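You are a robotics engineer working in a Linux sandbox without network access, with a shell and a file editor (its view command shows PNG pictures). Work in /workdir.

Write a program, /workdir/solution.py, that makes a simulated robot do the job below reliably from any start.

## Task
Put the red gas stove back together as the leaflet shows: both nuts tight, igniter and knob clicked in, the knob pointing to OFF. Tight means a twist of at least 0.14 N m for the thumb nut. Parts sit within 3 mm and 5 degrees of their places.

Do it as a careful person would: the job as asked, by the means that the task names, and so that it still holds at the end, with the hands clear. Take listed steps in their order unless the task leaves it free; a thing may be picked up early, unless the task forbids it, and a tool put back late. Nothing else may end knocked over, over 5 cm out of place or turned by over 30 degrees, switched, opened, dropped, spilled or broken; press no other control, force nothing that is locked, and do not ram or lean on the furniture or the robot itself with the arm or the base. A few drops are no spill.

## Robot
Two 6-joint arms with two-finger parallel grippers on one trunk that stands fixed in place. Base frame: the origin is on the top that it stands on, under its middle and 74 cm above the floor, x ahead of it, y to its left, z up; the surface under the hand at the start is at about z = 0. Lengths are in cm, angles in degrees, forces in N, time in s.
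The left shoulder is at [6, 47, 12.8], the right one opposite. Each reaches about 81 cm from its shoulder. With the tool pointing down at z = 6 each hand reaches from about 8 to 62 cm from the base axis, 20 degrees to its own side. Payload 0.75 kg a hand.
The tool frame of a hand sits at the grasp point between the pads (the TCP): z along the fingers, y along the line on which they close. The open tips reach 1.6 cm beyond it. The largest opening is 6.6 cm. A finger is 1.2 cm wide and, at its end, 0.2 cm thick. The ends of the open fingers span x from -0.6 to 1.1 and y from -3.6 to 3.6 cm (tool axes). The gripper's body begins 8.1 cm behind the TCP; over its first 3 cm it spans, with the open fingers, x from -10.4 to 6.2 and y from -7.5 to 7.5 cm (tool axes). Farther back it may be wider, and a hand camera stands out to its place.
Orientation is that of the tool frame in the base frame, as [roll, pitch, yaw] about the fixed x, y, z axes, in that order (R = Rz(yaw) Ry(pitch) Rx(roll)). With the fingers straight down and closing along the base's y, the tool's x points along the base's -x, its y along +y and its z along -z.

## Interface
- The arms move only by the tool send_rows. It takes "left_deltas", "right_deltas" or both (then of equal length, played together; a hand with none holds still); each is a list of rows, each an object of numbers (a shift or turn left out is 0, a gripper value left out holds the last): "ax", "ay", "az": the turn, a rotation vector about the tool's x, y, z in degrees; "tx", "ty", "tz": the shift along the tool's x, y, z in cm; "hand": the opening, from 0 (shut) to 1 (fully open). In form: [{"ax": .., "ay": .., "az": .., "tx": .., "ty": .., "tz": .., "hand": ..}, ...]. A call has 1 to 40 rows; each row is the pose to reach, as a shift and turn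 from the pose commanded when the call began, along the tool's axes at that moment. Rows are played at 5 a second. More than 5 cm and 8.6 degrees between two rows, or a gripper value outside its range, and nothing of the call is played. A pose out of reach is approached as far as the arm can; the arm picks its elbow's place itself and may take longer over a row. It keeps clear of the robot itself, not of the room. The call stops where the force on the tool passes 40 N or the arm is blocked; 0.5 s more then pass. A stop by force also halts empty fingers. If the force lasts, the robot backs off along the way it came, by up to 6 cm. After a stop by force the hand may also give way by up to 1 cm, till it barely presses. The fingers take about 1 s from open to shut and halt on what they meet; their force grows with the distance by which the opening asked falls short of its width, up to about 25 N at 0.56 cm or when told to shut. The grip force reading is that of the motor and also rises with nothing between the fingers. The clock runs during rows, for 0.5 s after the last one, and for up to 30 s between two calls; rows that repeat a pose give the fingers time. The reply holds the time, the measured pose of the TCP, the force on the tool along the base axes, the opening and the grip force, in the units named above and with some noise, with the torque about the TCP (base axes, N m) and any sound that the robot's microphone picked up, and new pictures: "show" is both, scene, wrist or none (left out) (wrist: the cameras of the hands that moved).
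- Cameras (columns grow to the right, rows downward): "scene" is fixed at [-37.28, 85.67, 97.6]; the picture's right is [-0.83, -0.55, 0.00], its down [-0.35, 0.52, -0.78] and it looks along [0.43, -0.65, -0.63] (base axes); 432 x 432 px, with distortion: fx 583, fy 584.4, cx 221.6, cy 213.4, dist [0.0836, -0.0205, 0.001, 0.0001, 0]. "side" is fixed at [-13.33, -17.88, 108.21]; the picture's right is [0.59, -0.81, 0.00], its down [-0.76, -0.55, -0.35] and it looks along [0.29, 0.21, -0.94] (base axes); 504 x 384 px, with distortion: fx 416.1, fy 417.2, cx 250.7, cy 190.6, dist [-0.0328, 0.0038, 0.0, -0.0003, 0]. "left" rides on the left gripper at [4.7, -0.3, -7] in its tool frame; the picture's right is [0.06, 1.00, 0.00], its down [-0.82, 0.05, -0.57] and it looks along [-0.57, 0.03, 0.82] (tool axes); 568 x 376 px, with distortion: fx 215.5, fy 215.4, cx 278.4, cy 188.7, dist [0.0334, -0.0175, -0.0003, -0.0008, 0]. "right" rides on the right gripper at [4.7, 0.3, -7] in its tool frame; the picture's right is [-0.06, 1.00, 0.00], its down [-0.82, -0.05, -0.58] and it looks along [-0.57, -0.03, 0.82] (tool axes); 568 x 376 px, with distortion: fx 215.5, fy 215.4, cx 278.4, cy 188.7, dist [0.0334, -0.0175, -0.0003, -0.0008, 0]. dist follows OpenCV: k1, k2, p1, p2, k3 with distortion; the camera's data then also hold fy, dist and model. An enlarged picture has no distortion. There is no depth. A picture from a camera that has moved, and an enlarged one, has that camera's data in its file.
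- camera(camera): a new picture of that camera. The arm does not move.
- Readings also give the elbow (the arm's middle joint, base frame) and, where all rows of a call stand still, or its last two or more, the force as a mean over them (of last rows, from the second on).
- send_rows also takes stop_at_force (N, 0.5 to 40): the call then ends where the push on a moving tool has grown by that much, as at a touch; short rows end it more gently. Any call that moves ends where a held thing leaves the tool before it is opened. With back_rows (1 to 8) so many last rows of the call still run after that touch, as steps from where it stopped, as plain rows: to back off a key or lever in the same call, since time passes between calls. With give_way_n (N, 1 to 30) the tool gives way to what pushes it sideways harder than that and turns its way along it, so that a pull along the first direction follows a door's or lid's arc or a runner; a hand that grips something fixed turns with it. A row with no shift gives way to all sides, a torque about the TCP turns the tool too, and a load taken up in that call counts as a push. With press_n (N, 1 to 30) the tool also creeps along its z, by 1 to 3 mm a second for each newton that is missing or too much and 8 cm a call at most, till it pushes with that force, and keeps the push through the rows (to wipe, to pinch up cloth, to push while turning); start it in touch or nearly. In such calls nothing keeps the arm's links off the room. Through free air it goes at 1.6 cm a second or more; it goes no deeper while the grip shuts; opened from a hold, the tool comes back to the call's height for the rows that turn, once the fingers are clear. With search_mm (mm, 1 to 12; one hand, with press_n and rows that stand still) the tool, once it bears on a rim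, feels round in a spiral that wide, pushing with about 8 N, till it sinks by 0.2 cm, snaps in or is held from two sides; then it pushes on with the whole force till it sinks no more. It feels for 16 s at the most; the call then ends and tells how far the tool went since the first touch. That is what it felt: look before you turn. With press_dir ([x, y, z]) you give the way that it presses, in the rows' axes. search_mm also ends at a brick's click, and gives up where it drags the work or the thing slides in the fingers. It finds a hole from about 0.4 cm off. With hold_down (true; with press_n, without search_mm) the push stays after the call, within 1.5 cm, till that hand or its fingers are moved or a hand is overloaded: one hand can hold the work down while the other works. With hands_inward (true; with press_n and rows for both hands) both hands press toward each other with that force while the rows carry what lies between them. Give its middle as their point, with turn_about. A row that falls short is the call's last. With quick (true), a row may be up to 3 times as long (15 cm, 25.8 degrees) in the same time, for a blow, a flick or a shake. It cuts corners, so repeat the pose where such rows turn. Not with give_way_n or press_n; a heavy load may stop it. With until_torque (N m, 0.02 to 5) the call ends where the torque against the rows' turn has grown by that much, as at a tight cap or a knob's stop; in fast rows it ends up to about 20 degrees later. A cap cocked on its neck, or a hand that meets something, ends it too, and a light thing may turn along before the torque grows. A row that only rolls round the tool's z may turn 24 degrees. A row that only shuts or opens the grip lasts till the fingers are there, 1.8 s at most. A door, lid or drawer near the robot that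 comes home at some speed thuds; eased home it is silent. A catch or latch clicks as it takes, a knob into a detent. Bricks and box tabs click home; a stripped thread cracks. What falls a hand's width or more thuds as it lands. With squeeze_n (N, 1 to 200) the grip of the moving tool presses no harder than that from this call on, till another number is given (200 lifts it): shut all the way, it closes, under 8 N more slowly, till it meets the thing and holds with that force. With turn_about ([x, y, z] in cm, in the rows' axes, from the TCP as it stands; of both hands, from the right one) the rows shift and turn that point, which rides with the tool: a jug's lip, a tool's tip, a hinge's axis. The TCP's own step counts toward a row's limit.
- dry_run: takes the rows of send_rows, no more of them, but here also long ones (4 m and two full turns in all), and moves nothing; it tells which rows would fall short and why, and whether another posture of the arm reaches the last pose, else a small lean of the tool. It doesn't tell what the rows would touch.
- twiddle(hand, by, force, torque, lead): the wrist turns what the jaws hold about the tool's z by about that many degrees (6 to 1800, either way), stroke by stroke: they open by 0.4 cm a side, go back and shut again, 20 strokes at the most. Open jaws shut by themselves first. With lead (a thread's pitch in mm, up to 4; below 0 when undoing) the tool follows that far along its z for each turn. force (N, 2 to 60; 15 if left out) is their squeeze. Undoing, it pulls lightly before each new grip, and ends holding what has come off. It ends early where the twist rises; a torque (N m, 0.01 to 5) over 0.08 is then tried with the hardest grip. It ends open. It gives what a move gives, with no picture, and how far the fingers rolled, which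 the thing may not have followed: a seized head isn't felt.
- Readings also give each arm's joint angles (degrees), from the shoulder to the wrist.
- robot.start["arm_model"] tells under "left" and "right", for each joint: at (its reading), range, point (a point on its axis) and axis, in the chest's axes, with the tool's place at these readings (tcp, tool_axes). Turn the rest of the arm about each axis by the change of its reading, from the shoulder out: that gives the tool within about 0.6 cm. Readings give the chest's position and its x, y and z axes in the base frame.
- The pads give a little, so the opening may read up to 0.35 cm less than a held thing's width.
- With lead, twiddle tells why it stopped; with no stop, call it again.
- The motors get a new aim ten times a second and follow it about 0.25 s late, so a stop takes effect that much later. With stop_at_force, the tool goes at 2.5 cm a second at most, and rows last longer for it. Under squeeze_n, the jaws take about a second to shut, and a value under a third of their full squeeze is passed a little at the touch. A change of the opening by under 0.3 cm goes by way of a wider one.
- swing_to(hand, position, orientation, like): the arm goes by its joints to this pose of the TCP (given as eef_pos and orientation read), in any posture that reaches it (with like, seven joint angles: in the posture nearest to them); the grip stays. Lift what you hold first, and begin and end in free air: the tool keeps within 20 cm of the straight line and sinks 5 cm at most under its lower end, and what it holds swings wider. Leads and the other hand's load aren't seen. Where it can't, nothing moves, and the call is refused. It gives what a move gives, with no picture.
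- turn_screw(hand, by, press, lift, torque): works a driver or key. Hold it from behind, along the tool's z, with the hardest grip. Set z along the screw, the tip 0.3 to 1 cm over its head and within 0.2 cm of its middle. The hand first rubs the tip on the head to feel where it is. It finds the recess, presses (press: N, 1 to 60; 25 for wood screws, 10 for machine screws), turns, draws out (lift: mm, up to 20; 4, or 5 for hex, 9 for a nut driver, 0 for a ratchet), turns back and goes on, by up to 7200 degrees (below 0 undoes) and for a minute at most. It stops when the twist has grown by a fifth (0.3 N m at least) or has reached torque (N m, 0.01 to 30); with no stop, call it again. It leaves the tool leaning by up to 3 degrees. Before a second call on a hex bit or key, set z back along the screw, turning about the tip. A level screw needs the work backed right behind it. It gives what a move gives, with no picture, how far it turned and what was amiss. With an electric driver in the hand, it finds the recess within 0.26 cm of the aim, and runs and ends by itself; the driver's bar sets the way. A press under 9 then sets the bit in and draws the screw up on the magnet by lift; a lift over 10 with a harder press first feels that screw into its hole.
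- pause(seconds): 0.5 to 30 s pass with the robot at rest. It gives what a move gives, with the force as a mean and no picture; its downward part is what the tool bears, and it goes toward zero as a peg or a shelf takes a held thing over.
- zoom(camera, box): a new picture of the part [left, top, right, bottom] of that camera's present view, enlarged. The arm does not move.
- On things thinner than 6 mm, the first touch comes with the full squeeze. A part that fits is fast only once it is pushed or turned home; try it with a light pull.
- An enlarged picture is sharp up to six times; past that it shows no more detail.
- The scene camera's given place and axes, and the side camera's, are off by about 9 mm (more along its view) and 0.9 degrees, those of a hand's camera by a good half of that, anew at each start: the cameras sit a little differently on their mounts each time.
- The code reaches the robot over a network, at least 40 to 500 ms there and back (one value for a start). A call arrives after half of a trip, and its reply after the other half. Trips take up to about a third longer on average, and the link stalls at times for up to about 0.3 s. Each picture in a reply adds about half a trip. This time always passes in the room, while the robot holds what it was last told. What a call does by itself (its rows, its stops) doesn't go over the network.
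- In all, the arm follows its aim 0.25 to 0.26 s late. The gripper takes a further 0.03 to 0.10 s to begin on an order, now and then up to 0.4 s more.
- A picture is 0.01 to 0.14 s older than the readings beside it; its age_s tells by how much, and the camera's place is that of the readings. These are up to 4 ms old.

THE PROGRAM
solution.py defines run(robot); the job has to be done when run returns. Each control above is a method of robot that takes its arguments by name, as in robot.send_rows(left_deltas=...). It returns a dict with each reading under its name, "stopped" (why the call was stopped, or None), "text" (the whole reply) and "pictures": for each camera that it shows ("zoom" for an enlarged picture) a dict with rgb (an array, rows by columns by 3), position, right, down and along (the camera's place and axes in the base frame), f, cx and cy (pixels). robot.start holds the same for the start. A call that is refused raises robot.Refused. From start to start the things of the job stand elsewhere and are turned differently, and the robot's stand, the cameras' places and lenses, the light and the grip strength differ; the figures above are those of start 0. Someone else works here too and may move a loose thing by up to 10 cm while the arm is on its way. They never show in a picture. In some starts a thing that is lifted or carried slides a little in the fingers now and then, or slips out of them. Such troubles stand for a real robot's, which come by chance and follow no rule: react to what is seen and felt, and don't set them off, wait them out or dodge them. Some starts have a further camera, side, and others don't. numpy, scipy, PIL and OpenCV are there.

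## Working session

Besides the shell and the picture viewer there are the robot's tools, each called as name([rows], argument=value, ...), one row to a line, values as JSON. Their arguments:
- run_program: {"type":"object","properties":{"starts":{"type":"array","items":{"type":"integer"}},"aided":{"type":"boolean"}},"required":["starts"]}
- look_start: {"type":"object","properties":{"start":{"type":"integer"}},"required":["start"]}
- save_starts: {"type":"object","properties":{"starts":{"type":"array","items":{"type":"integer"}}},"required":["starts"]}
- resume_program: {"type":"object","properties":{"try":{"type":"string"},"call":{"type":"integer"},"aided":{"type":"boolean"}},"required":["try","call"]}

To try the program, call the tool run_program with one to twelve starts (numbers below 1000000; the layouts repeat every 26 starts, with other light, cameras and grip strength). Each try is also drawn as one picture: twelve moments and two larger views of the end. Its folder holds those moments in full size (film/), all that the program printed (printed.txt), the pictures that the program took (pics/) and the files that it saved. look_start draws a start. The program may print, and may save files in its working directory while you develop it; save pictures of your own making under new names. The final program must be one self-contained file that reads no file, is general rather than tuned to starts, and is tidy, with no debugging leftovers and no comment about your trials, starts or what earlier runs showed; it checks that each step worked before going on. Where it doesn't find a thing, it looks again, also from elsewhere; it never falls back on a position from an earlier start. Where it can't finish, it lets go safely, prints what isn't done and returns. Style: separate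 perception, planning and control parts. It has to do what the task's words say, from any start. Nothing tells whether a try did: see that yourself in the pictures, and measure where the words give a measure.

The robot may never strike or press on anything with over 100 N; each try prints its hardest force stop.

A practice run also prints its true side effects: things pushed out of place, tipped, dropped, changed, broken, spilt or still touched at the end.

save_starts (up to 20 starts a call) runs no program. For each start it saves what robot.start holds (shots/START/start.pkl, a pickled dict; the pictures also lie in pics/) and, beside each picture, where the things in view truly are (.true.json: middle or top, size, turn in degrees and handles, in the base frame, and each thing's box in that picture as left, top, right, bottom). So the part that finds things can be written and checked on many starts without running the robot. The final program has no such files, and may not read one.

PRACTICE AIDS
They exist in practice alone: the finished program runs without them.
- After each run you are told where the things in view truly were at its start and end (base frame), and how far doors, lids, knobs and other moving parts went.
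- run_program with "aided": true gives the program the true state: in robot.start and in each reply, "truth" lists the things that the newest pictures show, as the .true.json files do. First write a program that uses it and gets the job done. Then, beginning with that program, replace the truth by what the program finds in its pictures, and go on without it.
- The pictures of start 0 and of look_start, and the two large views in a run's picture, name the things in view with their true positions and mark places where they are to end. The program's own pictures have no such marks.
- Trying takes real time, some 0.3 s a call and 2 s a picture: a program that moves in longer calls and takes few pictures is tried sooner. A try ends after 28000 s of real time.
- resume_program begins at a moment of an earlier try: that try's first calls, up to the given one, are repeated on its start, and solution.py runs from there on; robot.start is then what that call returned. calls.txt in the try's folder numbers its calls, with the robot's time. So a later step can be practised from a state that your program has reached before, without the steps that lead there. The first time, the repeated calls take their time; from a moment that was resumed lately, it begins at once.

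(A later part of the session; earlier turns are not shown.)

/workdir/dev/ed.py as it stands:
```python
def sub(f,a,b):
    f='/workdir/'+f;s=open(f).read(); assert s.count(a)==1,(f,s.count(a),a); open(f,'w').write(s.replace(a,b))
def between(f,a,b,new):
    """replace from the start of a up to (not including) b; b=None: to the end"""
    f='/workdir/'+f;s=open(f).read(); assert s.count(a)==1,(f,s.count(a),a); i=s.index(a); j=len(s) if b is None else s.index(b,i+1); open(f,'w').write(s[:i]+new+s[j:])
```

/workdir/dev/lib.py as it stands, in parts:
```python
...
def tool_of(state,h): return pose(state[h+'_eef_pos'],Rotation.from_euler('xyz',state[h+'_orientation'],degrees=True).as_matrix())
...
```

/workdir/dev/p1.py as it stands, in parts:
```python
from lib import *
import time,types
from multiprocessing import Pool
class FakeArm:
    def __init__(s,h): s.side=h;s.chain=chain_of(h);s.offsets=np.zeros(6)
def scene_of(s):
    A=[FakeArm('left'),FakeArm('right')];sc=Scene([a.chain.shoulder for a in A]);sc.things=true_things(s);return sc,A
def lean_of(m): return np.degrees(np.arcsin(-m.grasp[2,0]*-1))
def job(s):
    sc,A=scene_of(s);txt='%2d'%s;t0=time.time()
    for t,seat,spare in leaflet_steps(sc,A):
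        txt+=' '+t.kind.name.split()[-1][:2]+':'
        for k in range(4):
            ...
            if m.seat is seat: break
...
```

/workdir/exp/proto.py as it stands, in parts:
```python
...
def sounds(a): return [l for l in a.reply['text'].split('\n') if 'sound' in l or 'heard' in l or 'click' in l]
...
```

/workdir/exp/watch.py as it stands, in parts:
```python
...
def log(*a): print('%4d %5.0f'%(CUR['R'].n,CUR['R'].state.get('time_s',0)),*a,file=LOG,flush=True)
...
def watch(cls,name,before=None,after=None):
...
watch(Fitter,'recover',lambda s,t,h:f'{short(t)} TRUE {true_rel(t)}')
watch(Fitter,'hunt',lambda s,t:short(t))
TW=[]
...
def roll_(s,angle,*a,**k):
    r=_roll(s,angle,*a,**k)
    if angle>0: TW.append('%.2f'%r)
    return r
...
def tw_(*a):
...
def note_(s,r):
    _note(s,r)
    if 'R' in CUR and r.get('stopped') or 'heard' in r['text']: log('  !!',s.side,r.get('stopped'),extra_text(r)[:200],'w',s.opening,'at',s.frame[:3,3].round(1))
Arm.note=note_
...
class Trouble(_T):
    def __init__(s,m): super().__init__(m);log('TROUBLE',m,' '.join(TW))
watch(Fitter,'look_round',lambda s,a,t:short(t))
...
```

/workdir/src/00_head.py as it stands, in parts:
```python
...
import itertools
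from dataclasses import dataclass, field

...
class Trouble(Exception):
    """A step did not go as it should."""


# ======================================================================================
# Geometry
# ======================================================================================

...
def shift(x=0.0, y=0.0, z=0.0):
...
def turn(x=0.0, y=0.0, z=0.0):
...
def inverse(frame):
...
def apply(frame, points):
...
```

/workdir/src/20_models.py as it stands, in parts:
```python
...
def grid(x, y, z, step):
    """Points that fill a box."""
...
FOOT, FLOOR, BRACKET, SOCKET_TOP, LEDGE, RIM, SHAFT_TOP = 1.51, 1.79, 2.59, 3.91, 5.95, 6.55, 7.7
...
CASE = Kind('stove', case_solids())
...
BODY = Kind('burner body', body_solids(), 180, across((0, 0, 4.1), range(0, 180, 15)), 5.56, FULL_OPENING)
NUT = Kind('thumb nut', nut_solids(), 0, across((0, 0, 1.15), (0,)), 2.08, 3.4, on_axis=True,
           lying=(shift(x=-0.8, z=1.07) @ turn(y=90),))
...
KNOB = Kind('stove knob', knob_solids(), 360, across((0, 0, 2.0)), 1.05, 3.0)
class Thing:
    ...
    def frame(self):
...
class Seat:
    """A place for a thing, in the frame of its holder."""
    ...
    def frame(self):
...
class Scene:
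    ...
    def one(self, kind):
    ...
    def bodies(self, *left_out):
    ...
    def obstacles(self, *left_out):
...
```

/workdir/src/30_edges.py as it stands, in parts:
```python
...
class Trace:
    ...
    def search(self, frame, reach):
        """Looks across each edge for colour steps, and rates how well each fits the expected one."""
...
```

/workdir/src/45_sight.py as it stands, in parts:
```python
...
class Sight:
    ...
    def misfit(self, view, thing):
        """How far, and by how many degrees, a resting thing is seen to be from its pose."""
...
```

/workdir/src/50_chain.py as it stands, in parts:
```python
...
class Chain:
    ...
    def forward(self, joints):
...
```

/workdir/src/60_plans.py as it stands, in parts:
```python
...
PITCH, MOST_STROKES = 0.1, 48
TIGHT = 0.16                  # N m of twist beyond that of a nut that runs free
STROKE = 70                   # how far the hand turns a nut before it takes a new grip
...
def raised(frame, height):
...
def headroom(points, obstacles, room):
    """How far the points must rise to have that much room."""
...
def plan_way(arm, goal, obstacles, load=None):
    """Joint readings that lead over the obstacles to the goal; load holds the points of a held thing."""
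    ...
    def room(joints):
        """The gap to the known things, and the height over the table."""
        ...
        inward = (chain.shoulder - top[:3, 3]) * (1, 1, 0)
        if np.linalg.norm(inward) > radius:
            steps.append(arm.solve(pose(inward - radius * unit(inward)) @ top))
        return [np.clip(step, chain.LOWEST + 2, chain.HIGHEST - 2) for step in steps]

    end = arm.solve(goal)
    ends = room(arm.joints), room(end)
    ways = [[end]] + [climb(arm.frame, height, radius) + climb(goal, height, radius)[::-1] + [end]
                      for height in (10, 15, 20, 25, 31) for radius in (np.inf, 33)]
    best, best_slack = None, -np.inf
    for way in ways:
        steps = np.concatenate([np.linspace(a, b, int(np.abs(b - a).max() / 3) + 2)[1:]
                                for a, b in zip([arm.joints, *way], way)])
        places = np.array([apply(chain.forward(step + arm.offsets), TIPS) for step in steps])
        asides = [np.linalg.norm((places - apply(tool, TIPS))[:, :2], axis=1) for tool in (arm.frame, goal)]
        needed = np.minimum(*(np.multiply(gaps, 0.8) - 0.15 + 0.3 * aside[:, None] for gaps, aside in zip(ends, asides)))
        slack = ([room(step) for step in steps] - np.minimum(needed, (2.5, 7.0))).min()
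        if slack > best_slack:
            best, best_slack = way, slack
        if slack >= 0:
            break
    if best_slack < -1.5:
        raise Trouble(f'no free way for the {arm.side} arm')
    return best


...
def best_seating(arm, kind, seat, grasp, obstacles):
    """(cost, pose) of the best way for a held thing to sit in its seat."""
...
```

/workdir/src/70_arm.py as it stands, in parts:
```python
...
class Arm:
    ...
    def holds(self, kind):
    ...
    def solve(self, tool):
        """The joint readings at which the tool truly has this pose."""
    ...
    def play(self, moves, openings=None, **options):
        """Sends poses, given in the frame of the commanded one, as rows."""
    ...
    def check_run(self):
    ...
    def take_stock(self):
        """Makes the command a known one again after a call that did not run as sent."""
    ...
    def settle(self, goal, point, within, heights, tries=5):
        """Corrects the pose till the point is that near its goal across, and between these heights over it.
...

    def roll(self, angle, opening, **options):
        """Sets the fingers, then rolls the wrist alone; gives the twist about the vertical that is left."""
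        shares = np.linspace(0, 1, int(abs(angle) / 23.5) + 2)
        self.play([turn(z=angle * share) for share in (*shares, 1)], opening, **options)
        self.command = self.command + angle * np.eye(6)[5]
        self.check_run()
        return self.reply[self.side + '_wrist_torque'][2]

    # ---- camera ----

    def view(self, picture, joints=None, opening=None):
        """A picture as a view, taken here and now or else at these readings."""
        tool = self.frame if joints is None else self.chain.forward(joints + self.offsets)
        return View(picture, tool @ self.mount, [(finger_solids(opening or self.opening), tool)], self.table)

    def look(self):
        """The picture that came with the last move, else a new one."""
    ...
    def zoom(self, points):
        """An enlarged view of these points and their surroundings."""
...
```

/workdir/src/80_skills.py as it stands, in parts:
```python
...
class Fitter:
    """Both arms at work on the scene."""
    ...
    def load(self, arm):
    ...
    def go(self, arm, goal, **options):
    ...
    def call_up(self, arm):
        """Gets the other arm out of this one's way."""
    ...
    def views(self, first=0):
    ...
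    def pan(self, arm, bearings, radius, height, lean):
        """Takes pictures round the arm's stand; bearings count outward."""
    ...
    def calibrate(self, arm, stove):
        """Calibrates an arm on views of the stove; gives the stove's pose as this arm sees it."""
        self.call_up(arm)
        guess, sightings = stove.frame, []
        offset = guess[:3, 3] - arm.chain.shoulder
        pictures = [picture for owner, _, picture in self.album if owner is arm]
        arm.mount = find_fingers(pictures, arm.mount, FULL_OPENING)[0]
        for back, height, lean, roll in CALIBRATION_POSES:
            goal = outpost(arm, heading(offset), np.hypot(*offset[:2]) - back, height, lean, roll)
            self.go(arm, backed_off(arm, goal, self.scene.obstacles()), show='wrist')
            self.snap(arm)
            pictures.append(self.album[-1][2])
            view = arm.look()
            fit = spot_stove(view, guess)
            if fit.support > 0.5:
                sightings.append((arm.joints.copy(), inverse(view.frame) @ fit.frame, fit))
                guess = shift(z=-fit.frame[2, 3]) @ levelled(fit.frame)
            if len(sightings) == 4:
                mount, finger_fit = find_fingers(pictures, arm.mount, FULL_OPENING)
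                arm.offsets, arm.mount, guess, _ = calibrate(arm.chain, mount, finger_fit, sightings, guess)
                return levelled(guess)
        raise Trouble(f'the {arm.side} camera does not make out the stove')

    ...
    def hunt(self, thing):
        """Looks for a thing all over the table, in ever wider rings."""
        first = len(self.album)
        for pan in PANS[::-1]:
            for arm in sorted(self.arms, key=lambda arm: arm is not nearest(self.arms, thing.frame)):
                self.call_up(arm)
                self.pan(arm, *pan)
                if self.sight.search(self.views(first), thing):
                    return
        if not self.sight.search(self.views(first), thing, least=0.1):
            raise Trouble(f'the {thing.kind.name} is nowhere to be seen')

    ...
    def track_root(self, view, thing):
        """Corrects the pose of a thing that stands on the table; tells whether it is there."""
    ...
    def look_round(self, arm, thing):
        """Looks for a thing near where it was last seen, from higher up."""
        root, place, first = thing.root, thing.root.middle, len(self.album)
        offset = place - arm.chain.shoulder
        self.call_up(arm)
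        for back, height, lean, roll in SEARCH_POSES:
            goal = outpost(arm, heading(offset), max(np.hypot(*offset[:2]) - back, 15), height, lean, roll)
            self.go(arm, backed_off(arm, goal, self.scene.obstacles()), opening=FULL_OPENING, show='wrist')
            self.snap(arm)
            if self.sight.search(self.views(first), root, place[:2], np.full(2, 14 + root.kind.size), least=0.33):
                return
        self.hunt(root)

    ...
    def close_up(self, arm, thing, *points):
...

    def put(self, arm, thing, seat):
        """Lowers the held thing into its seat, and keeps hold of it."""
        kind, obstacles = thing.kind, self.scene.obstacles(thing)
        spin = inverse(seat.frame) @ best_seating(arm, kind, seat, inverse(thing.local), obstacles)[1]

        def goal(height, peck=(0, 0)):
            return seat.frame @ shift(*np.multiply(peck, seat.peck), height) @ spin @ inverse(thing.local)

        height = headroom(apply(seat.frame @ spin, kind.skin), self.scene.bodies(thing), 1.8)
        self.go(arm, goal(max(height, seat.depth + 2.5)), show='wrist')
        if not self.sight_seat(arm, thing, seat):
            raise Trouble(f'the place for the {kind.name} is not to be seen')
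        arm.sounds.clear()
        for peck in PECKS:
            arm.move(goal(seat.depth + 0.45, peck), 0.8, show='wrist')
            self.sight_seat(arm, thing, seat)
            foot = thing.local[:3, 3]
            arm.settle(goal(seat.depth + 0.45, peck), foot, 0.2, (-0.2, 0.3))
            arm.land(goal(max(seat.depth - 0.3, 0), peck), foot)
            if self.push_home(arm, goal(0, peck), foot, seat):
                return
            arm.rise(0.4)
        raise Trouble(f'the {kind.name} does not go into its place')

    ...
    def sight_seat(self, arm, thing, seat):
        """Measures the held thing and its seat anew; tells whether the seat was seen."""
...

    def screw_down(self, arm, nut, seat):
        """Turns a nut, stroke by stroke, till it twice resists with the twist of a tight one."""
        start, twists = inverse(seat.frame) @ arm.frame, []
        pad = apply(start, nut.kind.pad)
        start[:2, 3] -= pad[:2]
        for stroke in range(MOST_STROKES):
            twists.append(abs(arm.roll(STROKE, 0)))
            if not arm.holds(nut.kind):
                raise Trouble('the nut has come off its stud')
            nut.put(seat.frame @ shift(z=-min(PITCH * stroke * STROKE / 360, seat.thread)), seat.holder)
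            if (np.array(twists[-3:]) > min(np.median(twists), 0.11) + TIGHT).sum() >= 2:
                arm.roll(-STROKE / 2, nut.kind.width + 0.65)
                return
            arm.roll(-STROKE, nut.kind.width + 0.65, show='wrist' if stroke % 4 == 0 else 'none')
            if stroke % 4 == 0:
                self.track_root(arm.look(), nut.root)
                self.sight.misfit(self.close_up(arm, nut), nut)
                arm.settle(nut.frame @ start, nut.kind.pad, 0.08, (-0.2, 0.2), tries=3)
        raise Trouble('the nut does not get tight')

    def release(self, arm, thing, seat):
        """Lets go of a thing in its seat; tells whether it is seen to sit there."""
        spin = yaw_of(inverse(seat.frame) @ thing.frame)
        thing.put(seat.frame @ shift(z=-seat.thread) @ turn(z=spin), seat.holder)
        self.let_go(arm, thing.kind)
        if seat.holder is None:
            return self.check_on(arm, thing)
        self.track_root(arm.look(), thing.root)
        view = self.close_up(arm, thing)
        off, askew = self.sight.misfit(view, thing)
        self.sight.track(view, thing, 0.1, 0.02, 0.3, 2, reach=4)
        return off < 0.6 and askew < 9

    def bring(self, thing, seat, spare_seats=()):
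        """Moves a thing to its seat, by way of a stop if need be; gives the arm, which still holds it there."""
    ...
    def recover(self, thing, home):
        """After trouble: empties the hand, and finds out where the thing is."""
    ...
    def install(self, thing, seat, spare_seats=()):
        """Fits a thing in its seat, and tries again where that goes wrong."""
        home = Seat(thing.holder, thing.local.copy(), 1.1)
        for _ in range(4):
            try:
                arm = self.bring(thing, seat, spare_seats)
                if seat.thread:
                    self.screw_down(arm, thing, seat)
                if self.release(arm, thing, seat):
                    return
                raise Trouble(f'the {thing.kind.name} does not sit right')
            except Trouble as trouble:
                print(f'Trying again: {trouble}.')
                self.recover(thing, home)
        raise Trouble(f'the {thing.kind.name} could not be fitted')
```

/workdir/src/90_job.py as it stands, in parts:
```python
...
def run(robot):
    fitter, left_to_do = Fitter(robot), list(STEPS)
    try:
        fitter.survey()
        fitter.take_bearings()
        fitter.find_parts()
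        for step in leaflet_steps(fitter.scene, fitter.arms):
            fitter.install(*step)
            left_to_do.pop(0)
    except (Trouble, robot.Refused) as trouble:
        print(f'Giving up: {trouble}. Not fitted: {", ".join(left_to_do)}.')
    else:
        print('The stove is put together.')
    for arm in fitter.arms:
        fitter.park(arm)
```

View /workdir/view/a.png

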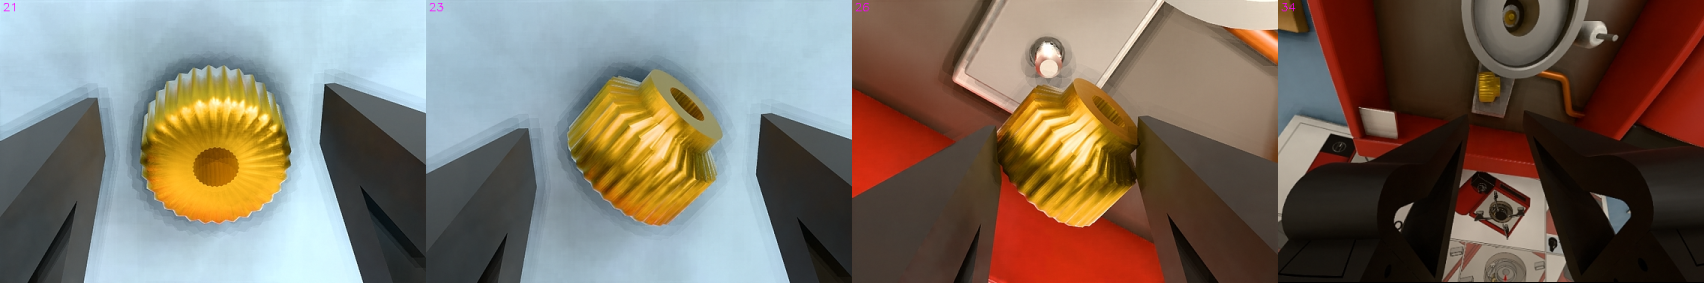

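```bash
cd /workdir
cat > solution.py <<'E'
import numpy as np
def run(robot):
    def nut(r): return [(t['centre'][2],t['yaw']) for t in r.get('truth',()) if t['name']=='thumb nut' and t['centre'][2]>3]+[(t['centre'][:2],t['yaw']) for t in r.get('truth',()) if 'case' in t['name']]
    def extra(r): return ' | '.join(l for l in r['text'].splitlines() if not l.startswith(('left_','right_','chest','time_s')) and 'joints allow' not in l)[:230]
    def show(tag,r): print(tag,r['time_s'],'j6',r['right_joint angles'][6],'w',r['right_width'],'tq',r['right_wrist_torque'][2],nut(r),extra(r));return r
    def roll(a,step,hand,**k):
        n=int(np.ceil(abs(a)/step));return robot.send_rows(right_deltas=[dict(az=a*i/n,hand=hand) for i in list(range(n+1))+[n]],**k)
    r=show('start',robot.start);j0=r['right_joint angles'][6]
    for k,(a,step,tq) in enumerate([(70,23.5,.15),(70,23.5,.15),(40,8,.2),(40,8,.2),(30,4,.2),(30,4,.3),(30,4,.4),(30,4,.6)]):
        r=show(f'stroke {a} {step} {tq}',roll(a,step,0,until_torque=tq))
        r=show('  back',roll(j0-r['right_joint angles'][6],23.5,2.73/6.6))
E
```

```text
(no output)
```

resume_program(try="015_start137", call=137, aided=true)

```text
start 137: the program ran to its end; ended at 372 s after 16 calls; force stops 0; side effects: none; picture: runs/016_start137/film.png
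truly, at the start (base frame, cm): red stove case middle [30.0, -2.8, 4.3], turned 91.0 degrees; burner body middle [11.2, 8.9, 2.4], turned 174.0 degrees; drip plate middle [31.1, 26.5, 1.0], turned -83.0 degrees; flame ring middle [35.9, 46.6, 0.9], turned -171.0 degrees; burner cap middle [-0.1, -15.4, 0.8], turned 175.0 degrees; pan prong middle [43.9, -23.8, 3.4], turned 173.0 degrees; pan prong middle [43.4, -27.8, 3.4], turned 173.0 degrees; pan prong middle [42.9, -31.8, 3.4], turned 173.0 degrees; pan prong middle [42.5, -35.7, 3.4], turned 173.0 degrees; igniter middle [26.4, -35.5, 3.6], turned -120.0 degrees; stove knob middle [38.9, -45.1, 1.4], turned -82.0 degrees; thumb nut middle [10.3, -14.9, 0.8], turned -50.0 degrees; thumb nut middle [18.9, -36.7, 0.8], turned -119.0 degrees; prong rack middle [42.2, -29.7, 1.2], turned -97.0 degrees; parts board middle [29.3, -30.3, 1.0], turned -120.0 degrees; leaflet middle [57.1, 5.7, 13.3], turned -90.0 degrees
truly, at the end (base frame, cm): red stove case middle [30.1, -2.7, 4.3], turned 91.0 degrees; burner body middle [30.2, -7.4, 5.0], turned 91.0 degrees; drip plate middle [31.1, 26.5, 1.0], turned -83.0 degrees; flame ring middle [35.9, 46.6, 0.9], turned -171.0 degrees; burner cap middle [-0.1, -15.4, 0.8], turned 175.0 degrees; pan prong middle [43.9, -23.8, 3.4], turned 173.0 degrees; pan prong middle [43.4, -27.8, 3.4], turned 173.0 degrees; pan prong middle [42.9, -31.8, 3.4], turned 173.0 degrees; pan prong middle [42.5, -35.7, 3.4], turned 173.0 degrees; igniter middle [30.1, -3.4, 5.7], turned -89.0 degrees; stove knob middle [38.9, -45.1, 1.4], turned -82.0 degrees; thumb nut middle [10.3, -14.9, 0.8], turned -50.0 degrees; thumb nut middle [35.9, -7.3, 3.7], turned 59.0 degrees; prong rack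 middle [42.2, -29.7, 1.2], turned -97.0 degrees; leaflet middle [57.1, 5.7, 13.3], turned -90.0 degrees; parts board middle [29.5, -30.3, 1.0], turned -119.0 degrees
start 338.3 j6 16.0 w 2.68 tq 0.0 [(3.7, 134.0), ([30.0, -2.8], 91.0)] 
stroke 70 23.5 0.15 340.9 j6 84.8 w 1.99 tq 0.19 [(3.7, 76.0), ([30.0, -2.8], 91.0)] 
  back 342.8 j6 17.0 w 2.71 tq -0.01 [(3.7, 76.0), ([30.0, -2.8], 91.0)] 
stroke 70 23.5 0.15 344.2 j6 22.8 w 2.03 tq -0.29 [(3.7, 60.0), ([30.1, -2.7], 91.0)] stopped in row 3 (right hand): the torque grew by the amount asked; the commanded pose is now the measured one
  back 345.5 j6 15.2 w 2.72 tq -0.04 [(3.7, 61.0), ([30.1, -2.7], 91.0)] 
stroke 40 8 0.2 347.4 j6 32.2 w 2.03 tq -0.09 [(3.7, 60.0), ([30.1, -2.7], 91.0)] stopped in row 4 (right hand): the torque grew by the amount asked; the commanded pose is now the measured one
  back 348.6 j6 15.8 w 2.71 tq 0.04 [(3.7, 60.0), ([30.1, -2.7], 91.0)] 
stroke 40 8 0.2 350.4 j6 32.6 w 2.01 tq -0.06 [(3.7, 60.0), ([30.1, -2.7], 91.0)] stopped in row 4 (right hand): the torque grew by the amount asked; the commanded pose is now the measured one
  back 351.8 j6 15.6 w 2.71 tq -0.04 [(3.7, 60.0), ([30.1, -2.7], 91.0)] 
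stroke 30 4 0.2 354.5 j6 30.9 w 1.99 tq -0.16 [(3.7, 60.0), ([30.1, -2.7], 91.0)] stopped in row 6 (right hand): the torque grew by the amount asked; the commanded pose is now the measured one
  back 356.3 j6 15.4 w 2.71 tq -0.03 [(3.7, 60.0), ([30.1, -2.7], 91.0)] 
stroke 30 4 0.3 360.2 j6 44.5 w 2.07 tq 0.05 [(3.7, 60.0), ([30.1, -2.7], 91.0)] 
  back 361.8 j6 16.9 w 2.76 tq -0.03 [(3.7, 60.0), ([30.1, -2.7], 91.0)] 
stroke 30 4 0.4 365.8 j6 45.5 w 2.07 tq 0.31 [(3.7, 59.0), ([30.1, -2.7], 91.0)] 
  back 367.3 j6 17.2 w 2.75 tq 0.02 [(3.7, 59.0), ([30.1, -2.7], 91.0)] 
stroke 30 4 0.6 370.9 j6 46.5 w 2.04 tq 0.14 [(3.7, 59.0), ([30.1, -2.7], 91.0)] 
  back 372.5 j6 17.1 w 2.75 tq -0.05 [(3.7, 59.0), ([30.1, -2.7], 91.0)]
```

```bash
cd /workdir/runs; for d in 015_*; do echo -n "${d#015_start} "; awk '/TROUBLE/{exit} /misfit/{printf "%s %s/%s ",substr($4,1,1),$5,$6}' $d/dev.txt; echo; done; for d in 015_start13[0278]; do awk '/TROUBLE/{exit} /fit [0-9]+ nut/{printf "%s:%s ",$6,$NF}' $d/dev.txt; echo; done; for d in 015_*; do awk '/TROUBLE/{exit} /sink/{printf "%s%s%s ",$4,$5,$6}' $d/dev.txt | sed 's/\]\[[^ ]*/]/g'; echo; done; grep -h "rivals board\|WRONG\|!!.*board\| board " 015_start138/dev.txt | cut -c1-220|head -8
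```

```text
130 i 0.12/0.5 b 0.20/0.9 n 0.06/1.6 n 0.05/1.5 n 0.06/1.6 n 0.08/1.4 n 0.05/1.6 n 0.08/1.4 n 0.17/1.4 n 0.05/1.4 n 0.21/2.1 n 0.04/1.2 n 0.06/1.7 n 0.05/1.8 n 0.04/1.4 n 0.05/1.2 n 0.06/1.8 n 0.05/2.2 
131 i 0.07/0.2 b 0.12/0.1 n 0.06/0.8 n 0.07/0.8 n 0.08/1.0 n 0.05/1.1 n 0.04/0.4 n 0.05/0.8 n 0.05/0.6 n 0.09/0.7 n 0.05/0.7 n 0.10/2.2 n 0.10/2.3 n 0.09/2.8 n 0.11/2.6 n 0.08/2.1 n 0.05/2.9 n 0.07/1.8 n 0.07/3.2 
132 i 0.09/0.1 b 0.08/0.3 n 0.11/2.1 n 0.15/0.7 n 0.05/1.3 n 0.08/2.4 n 0.11/4.6 n 0.03/1.9 n 0.07/2.8 n 0.07/2.2 
133 i 0.28/0.4 b 0.13/0.7 n 0.12/0.6 n 0.08/0.5 n 0.06/0.8 n 0.08/0.9 n 0.18/0.2 n 0.11/0.2 n 0.13/0.4 n 0.16/0.2 
134 i 0.11/0.6 b 0.05/0.3 n 0.07/1.2 n 0.04/1.3 n 0.07/1.8 n 0.05/1.6 n 0.03/1.7 n 0.04/1.3 n 0.03/2.1 n 0.12/2.0 
135 i 0.12/0.8 
136 i 0.05/0.2 b 0.08/0.1 
137 i 0.06/0.1 b 0.14/0.2 n 0.07/0.3 n 0.04/0.6 n 0.04/0.9 n 0.06/0.4 n 0.06/0.6 n 0.06/0.7 n 0.06/0.1 n 0.11/0.2 
138 i 0.05/0.3 b 0.09/0.4 n 0.06/1.7 n 0.08/2.3 n 0.08/2.1 n 0.11/1.7 n 0.06/2.2 n 0.10/1.7 n 0.09/1.5 n 0.15/1.4 
139 i 0.21/0.5 b 0.06/0.3 n 0.33/1.5 n 0.08/1.3 n 0.08/0.9 n 0.09/1.0 n 0.16/0.7 n 0.06/0.8 n 0.07/1.1 
140 i 0.05/0.4 b 0.09/0.1 n 0.02/0.9 n 0.03/1.9 n 0.02/2.0 n 0.02/1.5 n 0.06/3.0 n 0.04/2.1 n 0.06/1.3 n 0.06/1.6 
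143 i 0.15/0.4 b 0.10/0.5 n 0.13/1.1 n 0.02/1.7 n 0.08/1.8 n 0.10/2.2 n 0.05/1.5 n 0.02/2.2 n 0.02/2.1 n 0.07/1.3 n 0.10/2.2 n 0.10/4.2 n 0.12/3.9 n 0.14/3.4 n 0.10/0.6 n 0.07/1.6 n 0.10/1.1 n 0.11/1.4 n 0.13/0.7 
0.93/61:0.01 0.78/349:0.01 0.79/308:6.20 0.70/326:3.93 0.77/360:3.42 0.76/324:3.33 0.77/354:3.25 0.79/324:3.06 0.77/325:3.01 0.79/329:2.90 0.76/327:2.76 0.74/344:2.81 0.87/341:2.67 0.57/348:2.86 0.90/61:-0.02 0.79/349:0.01 0.80/341:6.20 0.76/323:3.85 0.76/349:3.37 0.76/322:3.28 0.76/360:3.20 0.78/329:3.14 0.77/323:3.05 0.77/321:2.97 0.81/324:2.89 
0.90/69:0.00 0.74/421:0.06 0.70/322:6.09 0.64/391:3.83 0.62/428:3.28 0.73/343:3.16 0.71/420:3.21 0.67/406:3.23 0.46/428:3.00 0.73/430:3.03 0.69/427:2.89 0.73/343:2.81 
0.96/67:-0.01 0.82/343:-0.05 0.68/338:5.67 0.72/336:3.96 0.75/349:3.33 0.74/352:3.25 0.75/364:3.18 0.76/364:3.07 0.77/360:3.01 0.75/341:2.95 0.75/354:2.82 0.80/364:2.74 
0.82/61:0.05 0.78/329:0.06 0.72/310:5.91 0.75/322:4.03 0.76/327:3.38 0.76/362:3.37 0.73/359:3.18 0.77/320:3.05 0.77/364:3.06 0.79/325:2.89 0.79/328:2.84 0.77/343:2.74 
[-0.050.010.08] [-0.010.12-0.06] [0.040.05-0.01] [-0.010.120.03] 
[0.010.020.04] [0.110.100.05] [0.070.070.01] [0.020.04-0.01] 
[-0.02-0.02-0.02]heard: [0.030.040.07] [-0.070.020.10] 
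[-0.00-0.010.10] [-0.010.110.03] [-0.02-0.06-0.02] 
[-0.07-0.100.06] [0.00-0.000.01] [0.040.040.01] [0.07-0.070.06] 
[0.000.030.02]heard: 
[-0.07-0.08-0.01]heard: [-0.04-0.060.04] 
[-0.010.020.04]heard: [0.050.070.03] [0.00-0.020.03] 
[-0.03-0.030.02]heard: [-0.020.070.04] [0.010.070.01] 
[0.02-0.010.05] [-0.02-0.040.04] [0.030.070.08] 
[-0.01-0.00-0.00]heard: [-0.04-0.020.04] [0.03-0.040.05] 
[-0.04-0.060.04]heard: [-0.010.040.07] [0.070.050.03] [0.05-0.02-0.15] [0.090.070.03] [0.070.01-0.02] 
  20    74   rivals board 16 0.39(35,-18,73) 0.26(32,-32,-98) 0.21(34,-21,80) 0.11(30,-36,-107)
  20    74 stove [-0.02 0.11 0.01|0.0 0.0 -0.6] leaflet 0.4/0 plate 0.1/-0 rack 0.9/-5 board 15.2/-180!! body 0.1/0 ring 0.0/0 cap 0.2/0 knob 0.2/161 nut 1.2/-0 nut 1.0/-0
  21   108   fit 1 board 0.18/135 [0.39 0.53 0.03|-0.0 -0.0 0.4] z 0.03
  23   111   rivals board 1 0.76(31,-32,-107) 0.52(35,-21,73) 0.23(30,-36,-107) 0.17(35,-18,74)
  24   114   fit 2 board 0.82/181 [0.09 0.02 0.01|-0.1 -0.1 0.1] z 0.01
```

```bash
cd /workdir/runs; grep -h "rivals" 015_*/dev.txt | awk '$5==16{split($6,a,"("); split($7,b,"("); q[$4]=q[$4] " " a[1] "/" b[1]} END{for(k in q) print k, q[k]}' | sed 's/0\././g'; grep -h "stove \[" 015_*/dev.txt | cut -c12-200
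```

```text
stove  .23/.09 .11/.10 .10/.05 .05/.04 .05/.05
cap  .92/.92 .90/.37 .37/.11 .64/.63 .47/.47 .82/.82 .54/.12 .41/.15 .31/.10 .68/.22 .43/.10 .70/.35
nut  .58/.30 .24/.20 .01/.00 .55/.51 .51/.28 .42/.25 .25/.24 .67/.59 .59/.28 .57/.50 .50/.27 .01/.01 .63/.58 .58/.28 .54/.46 .46/.28 .64/.34 .22/.21 .43/.22 .34/.27 .57/.29 .13/.11 .65/.57 .57/.29 .54/.42 .42/.26
board  .64/.37 .71/.35 .63/.29 .59/.30 .49/.36 .48/.27 .69/.38 .62/.24 .39/.26 .51/.30 .56/.26 .53/.40
body  .52/.18 .52/.15 .56/.10 .51/.08 .74/.23 .47/.11 .65/.23 .47/.32 .62/.21 .69/.21 .79/.23 .55/.17
plate  .73/.33 .77/.22 .75/.25 .54/.18 .79/.07 .85/.26 .67/.18 .75/.25 .75/.16 .74/.23 .77/.24 .68/.21
ring  .51/.02 .49/.02 .35/.02 .39/.01 .56/.02 .13/.03 .35/.35 .25/.02 .57/.03 .56/.02 .45/.01 .29/.01 .53/.02
leaflet  .69/.59 .62/.50 .58/.25 .62/.36 .59/.32 .66/.48 .53/.27 .51/.50 .70/.52 .68/.47 .63/.63 .66/.40
knob  .43/.26 .45/.37 .64/.56 .69/.44 .49/.45 .56/.38 .40/.29 .50/.37 .19/.19 .24/.23 .44/.32 .35/.26
rack  .46/.20 .45/.31 .22/.18 .46/.27 .41/.29 .53/.31 .46/.26 .50/.13 .26/.19 .24/.19 .49/.11 .42/.26
stove [-0.98 -0.13 -0.02|-0.0 0.0 0.9] leaflet 0.5/1 plate 0.3/0 rack 0.2/0 board 0.2/1 body 0.2/1 ring 0.7/0 cap 0.5/-0 knob 0.2/0 nut 0.3/-0 nut 0.6/0
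stove [0.36 -0.33 0.01|-0.0 0.0 0.8] leaflet 0.5/0 plate 0.1/-0 rack 0.2/1 board 0.3/1 body 0.2/0 ring 0.3/0 cap 0.3/0 knob 0.2/2 nut 0.2/-0 nut 0.2/0
stove [0.13 -0.33 -0.01|0.0 -0.0 -0.4] leaflet 0.3/0 plate 0.2/0 rack 0.3/0 board 0.2/-1 body 0.2/0 ring 0.1/-0 cap 0.1/-0 knob 0.2/12 nut 0.1/-0 nut 0.6/0
stove [-0.10 -1.29 -0.02|-0.0 0.0 -0.6] leaflet 0.3/-1 plate 0.4/-0 rack 0.2/-0 board 0.2/-1 body 0.4/0 ring 0.3/-0 cap 0.2/0 knob 0.1/-0 nut 0.1/0 nut 0.1/0
stove [-0.03 0.12 0.01|-0.0 0.0 0.4] leaflet 0.6/-0 plate 0.3/0 rack 0.2/-1 board 0.2/-0 body 0.2/1 ring 0.3/-0 cap 0.2/-0 knob 0.1/-2 nut 0.3/0 nut 0.1/-0
stove [-0.04 -0.22 -0.01|-0.0 0.0 0.0] leaflet 0.5/0 plate 0.3/-0 rack 0.2/-0 board 0.3/0 body 0.1/-1 ring 0.6/-0 cap 0.2/-0 knob 0.3/7 nut 0.1/0 nut 0.1/0
stove [0.42 -0.36 -0.00|-0.0 0.0 0.3] leaflet 0.5/1 plate 0.3/-1 rack 0.3/0 board 0.2/-0 body 0.2/-0 ring 0.1/0 cap 0.2/0 knob 0.3/-1 nut 0.2/-0 nut 0.2/-0
stove [0.10 -0.01 0.00|0.0 -0.0 -0.1] leaflet 2.0/0 plate 0.2/-0 rack 0.1/-0 board 0.3/-1 body 0.1/-1 ring 0.4/0 cap 0.2/-0 knob 0.1/-0 nut 0.3/0 nut 0.5/0
stove [-0.02 0.11 0.01|0.0 0.0 -0.6] leaflet 0.4/0 plate 0.1/-0 rack 0.9/-5 board 15.2/-180!! body 0.1/0 ring 0.0/0 cap 0.2/0 knob 0.2/161 nut 1.2/-0 nut 1.0/-0
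stove [1.15 0.23 -0.01|0.0 -0.0 0.4] leaflet 0.4/-1 plate 0.4/-0 rack 0.2/-1 board 0.2/-0 body 0.2/-0 ring 0.3/0 cap 0.3/0 knob 1.3/-40 nut 0.1/0 nut 1.4/0
stove [-0.49 -0.34 -0.00|-0.0 0.0 0.5] leaflet 0.3/1 plate 0.2/0 rack 0.1/-0 board 0.3/-1 body 0.4/-0 ring 0.1/0 cap 0.0/0 knob 0.4/-2 nut 0.3/-0 nut 0.1/-0
stove [-0.37 0.81 -0.00|-0.0 0.0 0.0] leaflet 0.8/0 plate 0.2/-0 rack 0.7/-1 board 0.5/-1 body 0.1/0 ring 0.0/0 cap 0.4/0 knob 0.4/-0 nut 0.4/0 nut 0.0/0
```

```bash
cd /workdir/dev; cat > p2.py <<'E'
from p1 import *
L=load('015_start135');st=L[65]['state'];sc,A=scene_of(135);a=A[0]
a.joints=a.chain.solve(tool_of(st,'left'));a.opening=5.58;a.frame=a.chain.forward(a.joints);a.solve=a.chain.solve
b=sc.one(BODY);stove=sc.one(CASE);b.put(raised(b.frame,2),a);seat=Seat(stove,shift(z=BRACKET),.94)
ob=sc.obstacles(b);c,f=best_seating(a,BODY,seat,inverse(b.local),ob);print(c,a.joints,a.frame[:3,3])
h=headroom(apply(f,BODY.skin),sc.bodies(b),1.8);goal=raised(f,max(h,3.44))@inverse(b.local);print(h,a.solve(goal))
src=open('../src/60_plans.py').read().replace("        if slack > best_slack:","        X=[room(step) for step in steps] - np.minimum(needed, (2.5, 7.0));k=X.min(1).argmin();print(round(slack,2),X.min(0),k,len(X),places[k],steps[k])\n        if slack > best_slack:")
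exec(src)
try: plan_way(a,goal,ob,apply(b.local,BODY.skin))
except Trouble as e: print(e)
E
python3 p2.py
```

```text
0.10022394646297694 [-116.511   12.243  109.21     0.171   57.21    41.79 ] [-8.49 17.86  7.06]
2.5 [-60.659  12.934  99.695   1.112  66.498  -1.702]
-3.42 [-3.425 -2.716] 12 19 [13.202 13.858  8.179] [-78.297  12.715 102.699   0.815  63.565  12.032]
-3.29 [-3.294 -1.424] 15 22 [14.915 14.217  9.206] [-75.357  12.025 101.402   0.862  65.578   9.748]
-3.4 [-3.4   -1.385] 13 24 [11.274 14.857  9.081] [-81.257   9.616 104.574   0.766  64.766  14.298]
-2.99 [-2.993  1.356] 12 29 [ 2.867 13.994 13.417] [-95.934   7.713  97.97    0.486  73.149  25.851]
-2.31 [-2.314  1.356] 12 31 [ 2.931 14.672 13.397] [-95.946   6.482  99.402   0.487  72.949  25.835]
-2.89 [-2.889  1.356] 16 35 [ 2.868 13.994 18.418] [-95.934   5.933  90.23    0.47   82.67   25.932]
-2.21 [-2.21   1.356] 16 37 [ 2.931 14.672 18.397] [-95.946   4.67   91.652   0.47   82.51   25.917]
-2.78 [-2.784  1.356] 18 41 [ 2.868 13.994 23.419] [-95.934   5.705  80.914   0.467  92.213  26.01 ]
-2.11 [-2.106  1.356] 18 43 [ 2.931 14.671 23.397] [-95.946   4.417  82.36    0.467  92.055  25.995]
-2.66 [-2.661  1.356] 24 53 [ 2.868 13.993 29.421] [-95.934   7.6    67.152   0.482 104.079  26.11 ]
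-1.98 [-1.981  1.356] 24 55 [ 2.932 14.671 29.397] [-95.946   6.258  68.712   0.481 103.861  26.093]
no free way for the left arm
```

```bash
cd /workdir/dev && python3 - <<'E'
from ed import *
P='src/60_plans.py';K='src/80_skills.py';A='src/70_arm.py'
sub(P,"for radius in (np.inf, 33)]","for radius in (np.inf, 33, 25)]")
sub(P,"TIGHT = 0.16                  # N m of twist beyond that of a nut that runs free","TIGHT = 0.16                  # N m")
sub('src/00_head.py','''    """A step did not go as it should."""
''','''    """A step did not go as it should."""


class DeadEnd(Exception):
    """The job cannot go on."""
''')
between(A,"    def roll(self, angle","    # ---- camera",
'''    def roll(self, angle, opening, **options):
        """Sets the fingers, then rolls the wrist alone; tells whether the twist has stopped it."""
        self.play([turn(z=angle * share / 3) for share in (0, 1, 2, 3, 3)], opening, **options)
        self.command = self.command + angle * np.eye(6)[5]
        if 'the torque grew' in (self.reply['stopped'] or ''):
            self.take_stock()
            return True
        self.check_run()
        return False

''')
between(K,"    def screw_down(self","    def release(self",
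'''    def screw_down(self, arm, nut, seat):
        """Turns a nut, stroke by stroke, till it has twice in a row resisted with the twist of a tight one."""
        start, wrist, gape = inverse(seat.frame) @ arm.frame, arm.joints[5], nut.kind.width + 0.65
        start[:2, 3] -= apply(start, nut.kind.pad)[:2]
        turned = resisted = 0
        for stroke in range(MOST_STROKES):
            angle = STROKE / 2 if resisted else STROKE
            resisted = resisted + 1 if arm.roll(angle, 0, until_torque=TIGHT) else 0
            turned += 0 if resisted else angle
            nut.put(seat.frame @ shift(z=-min(PITCH * turned / 360, seat.thread)), seat.holder)
            if resisted == 2:
                arm.roll(wrist + STROKE / 2 - arm.command[5], gape)
                return
            check = stroke % 4 == 0 or resisted or not arm.holds(nut.kind)
            arm.roll(wrist - arm.command[5], gape, show='wrist' if check else 'none')
            if check:
                self.track_root(arm.look(), nut.root)
                off, askew = self.sight.misfit(self.close_up(arm, nut), nut)
                if turned < 360 and (off > 0.5 or askew > 12):
                    raise Trouble('the nut has come off its stud')
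                arm.settle(nut.frame @ start, nut.kind.pad, 0.08, (-0.2, 0.2), tries=3)
        raise DeadEnd('a nut does not get tight')

''')
between(K,"    def put(self, arm, thing, seat):","        arm.sounds.clear()",
'''    def approach(self, arm, thing, seat):
        """Brings the held thing over its seat; gives the seat, turned as it suits the arm, and whether it is seen."""
        kind, grasp = thing.kind, inverse(thing.local)
        frame = best_seating(arm, kind, seat, grasp, self.scene.obstacles(thing))[1]
        seat = replace(seat, local=seat.local @ inverse(seat.frame) @ frame)
        height = headroom(apply(frame, kind.skin), self.scene.bodies(thing), 1.8)
        self.call_up(arm)
        self.go(arm, raised(frame, max(height, seat.depth + 2.5)) @ grasp, show='wrist')
        return seat, self.sight_seat(arm, thing, seat)

    def put(self, arm, thing, seat):
        """Lowers the held thing into its seat, and keeps hold of it."""
        turned, seen = self.approach(arm, thing, seat)
        if not seen:
            self.look_round(arm, seat.holder)
            turned, _ = self.approach(arm, thing, seat)

        def goal(height, peck):
            return turned.frame @ shift(*np.multiply(peck, seat.peck), height) @ inverse(thing.local)

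''')
sub(K,"raise Trouble(f'the {kind.name} does not go into its place')","raise Trouble(f'the {thing.kind.name} does not go into its place')")
sub('src/00_head.py',"import dataclass, field","import dataclass, field, replace")
sub(K,"""        offset = place - arm.chain.shoulder
        self.call_up(arm)
""","""        arm = min(self.arms, key=lambda other: (self.load(other) is not None, other is not arm))
        offset = place - arm.chain.shoulder
        self.call_up(arm)
""")
sub(K,"""                self.call_up(arm)
                self.pan(arm, *pan)
                if self.sight.search(self.views(first), thing):
                    return
""","""                if self.load(arm) is None:
                    self.call_up(arm)
                    self.pan(arm, *pan)
                    if self.sight.search(self.views(first), thing):
                        return
""")
sub(K,"raise Trouble(f'the {thing.kind.name} is nowhere to be seen')","raise DeadEnd(f'the {thing.kind.name} is nowhere to be seen')")
between(K,"        home = Seat(thing.holder",None,
'''        home = Seat(thing.holder, thing.local.copy(), 1.1)
        for attempt in range(5):
            try:
                if attempt:
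                    self.recover(thing, home)
                arm = self.bring(thing, seat, spare_seats)
                if seat.thread:
                    self.screw_down(arm, thing, seat)
                if self.release(arm, thing, seat) or seat.thread:
                    return
                raise Trouble(f'the {thing.kind.name} does not sit right')
            except Trouble as trouble:
                print(f'Trouble: {trouble}.')
                if seat.thread and thing.holder is seat.holder:
                    raise DeadEnd('nut')
        raise DeadEnd(f'the {thing.kind.name} could not be fitted')
''')
sub('src/90_job.py',"except (Trouble, robot.Refused)","except (Trouble, DeadEnd, robot.Refused)")
W='exp/watch.py'
sub(W,"    if angle>0: TW.append('%.2f'%r)","    if 'until_torque' in k: TW.append('%.2f%s'%(s.reply[s.side+'_wrist_torque'][2],'!'*r)+('(w%.2f)'%s.opening)*(not s.holds(NUT)))")
sub(W,"log('TROUBLE',m,' '.join(TW))","log('TROUBLE',m,tw_())")
sub(W,"if 'R' in CUR and r.get('stopped') or","if 'R' in CUR and r.get('stopped') and 'torque grew' not in r['stopped'] or")
sub(W,"watch(Fitter,'hunt'","""_ap=Fitter.approach
def ap_(s,arm,t,seat):
    r=_ap(s,arm,t,seat)
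    if t.kind is KNOB and seat.holder: CUR['R'].tag='keep_shaft';arm.zoom(apply(seat.frame,grid((-1,1),(-1,1),(0,1),2)));CUR['R'].tag=''
    return r
Fitter.approach=ap_
watch(Fitter,'hunt'""")
E
cd ..; ./mk.sh exp/aid.py exp/watch.py exp/j2.py
```

```text
(no output)
```

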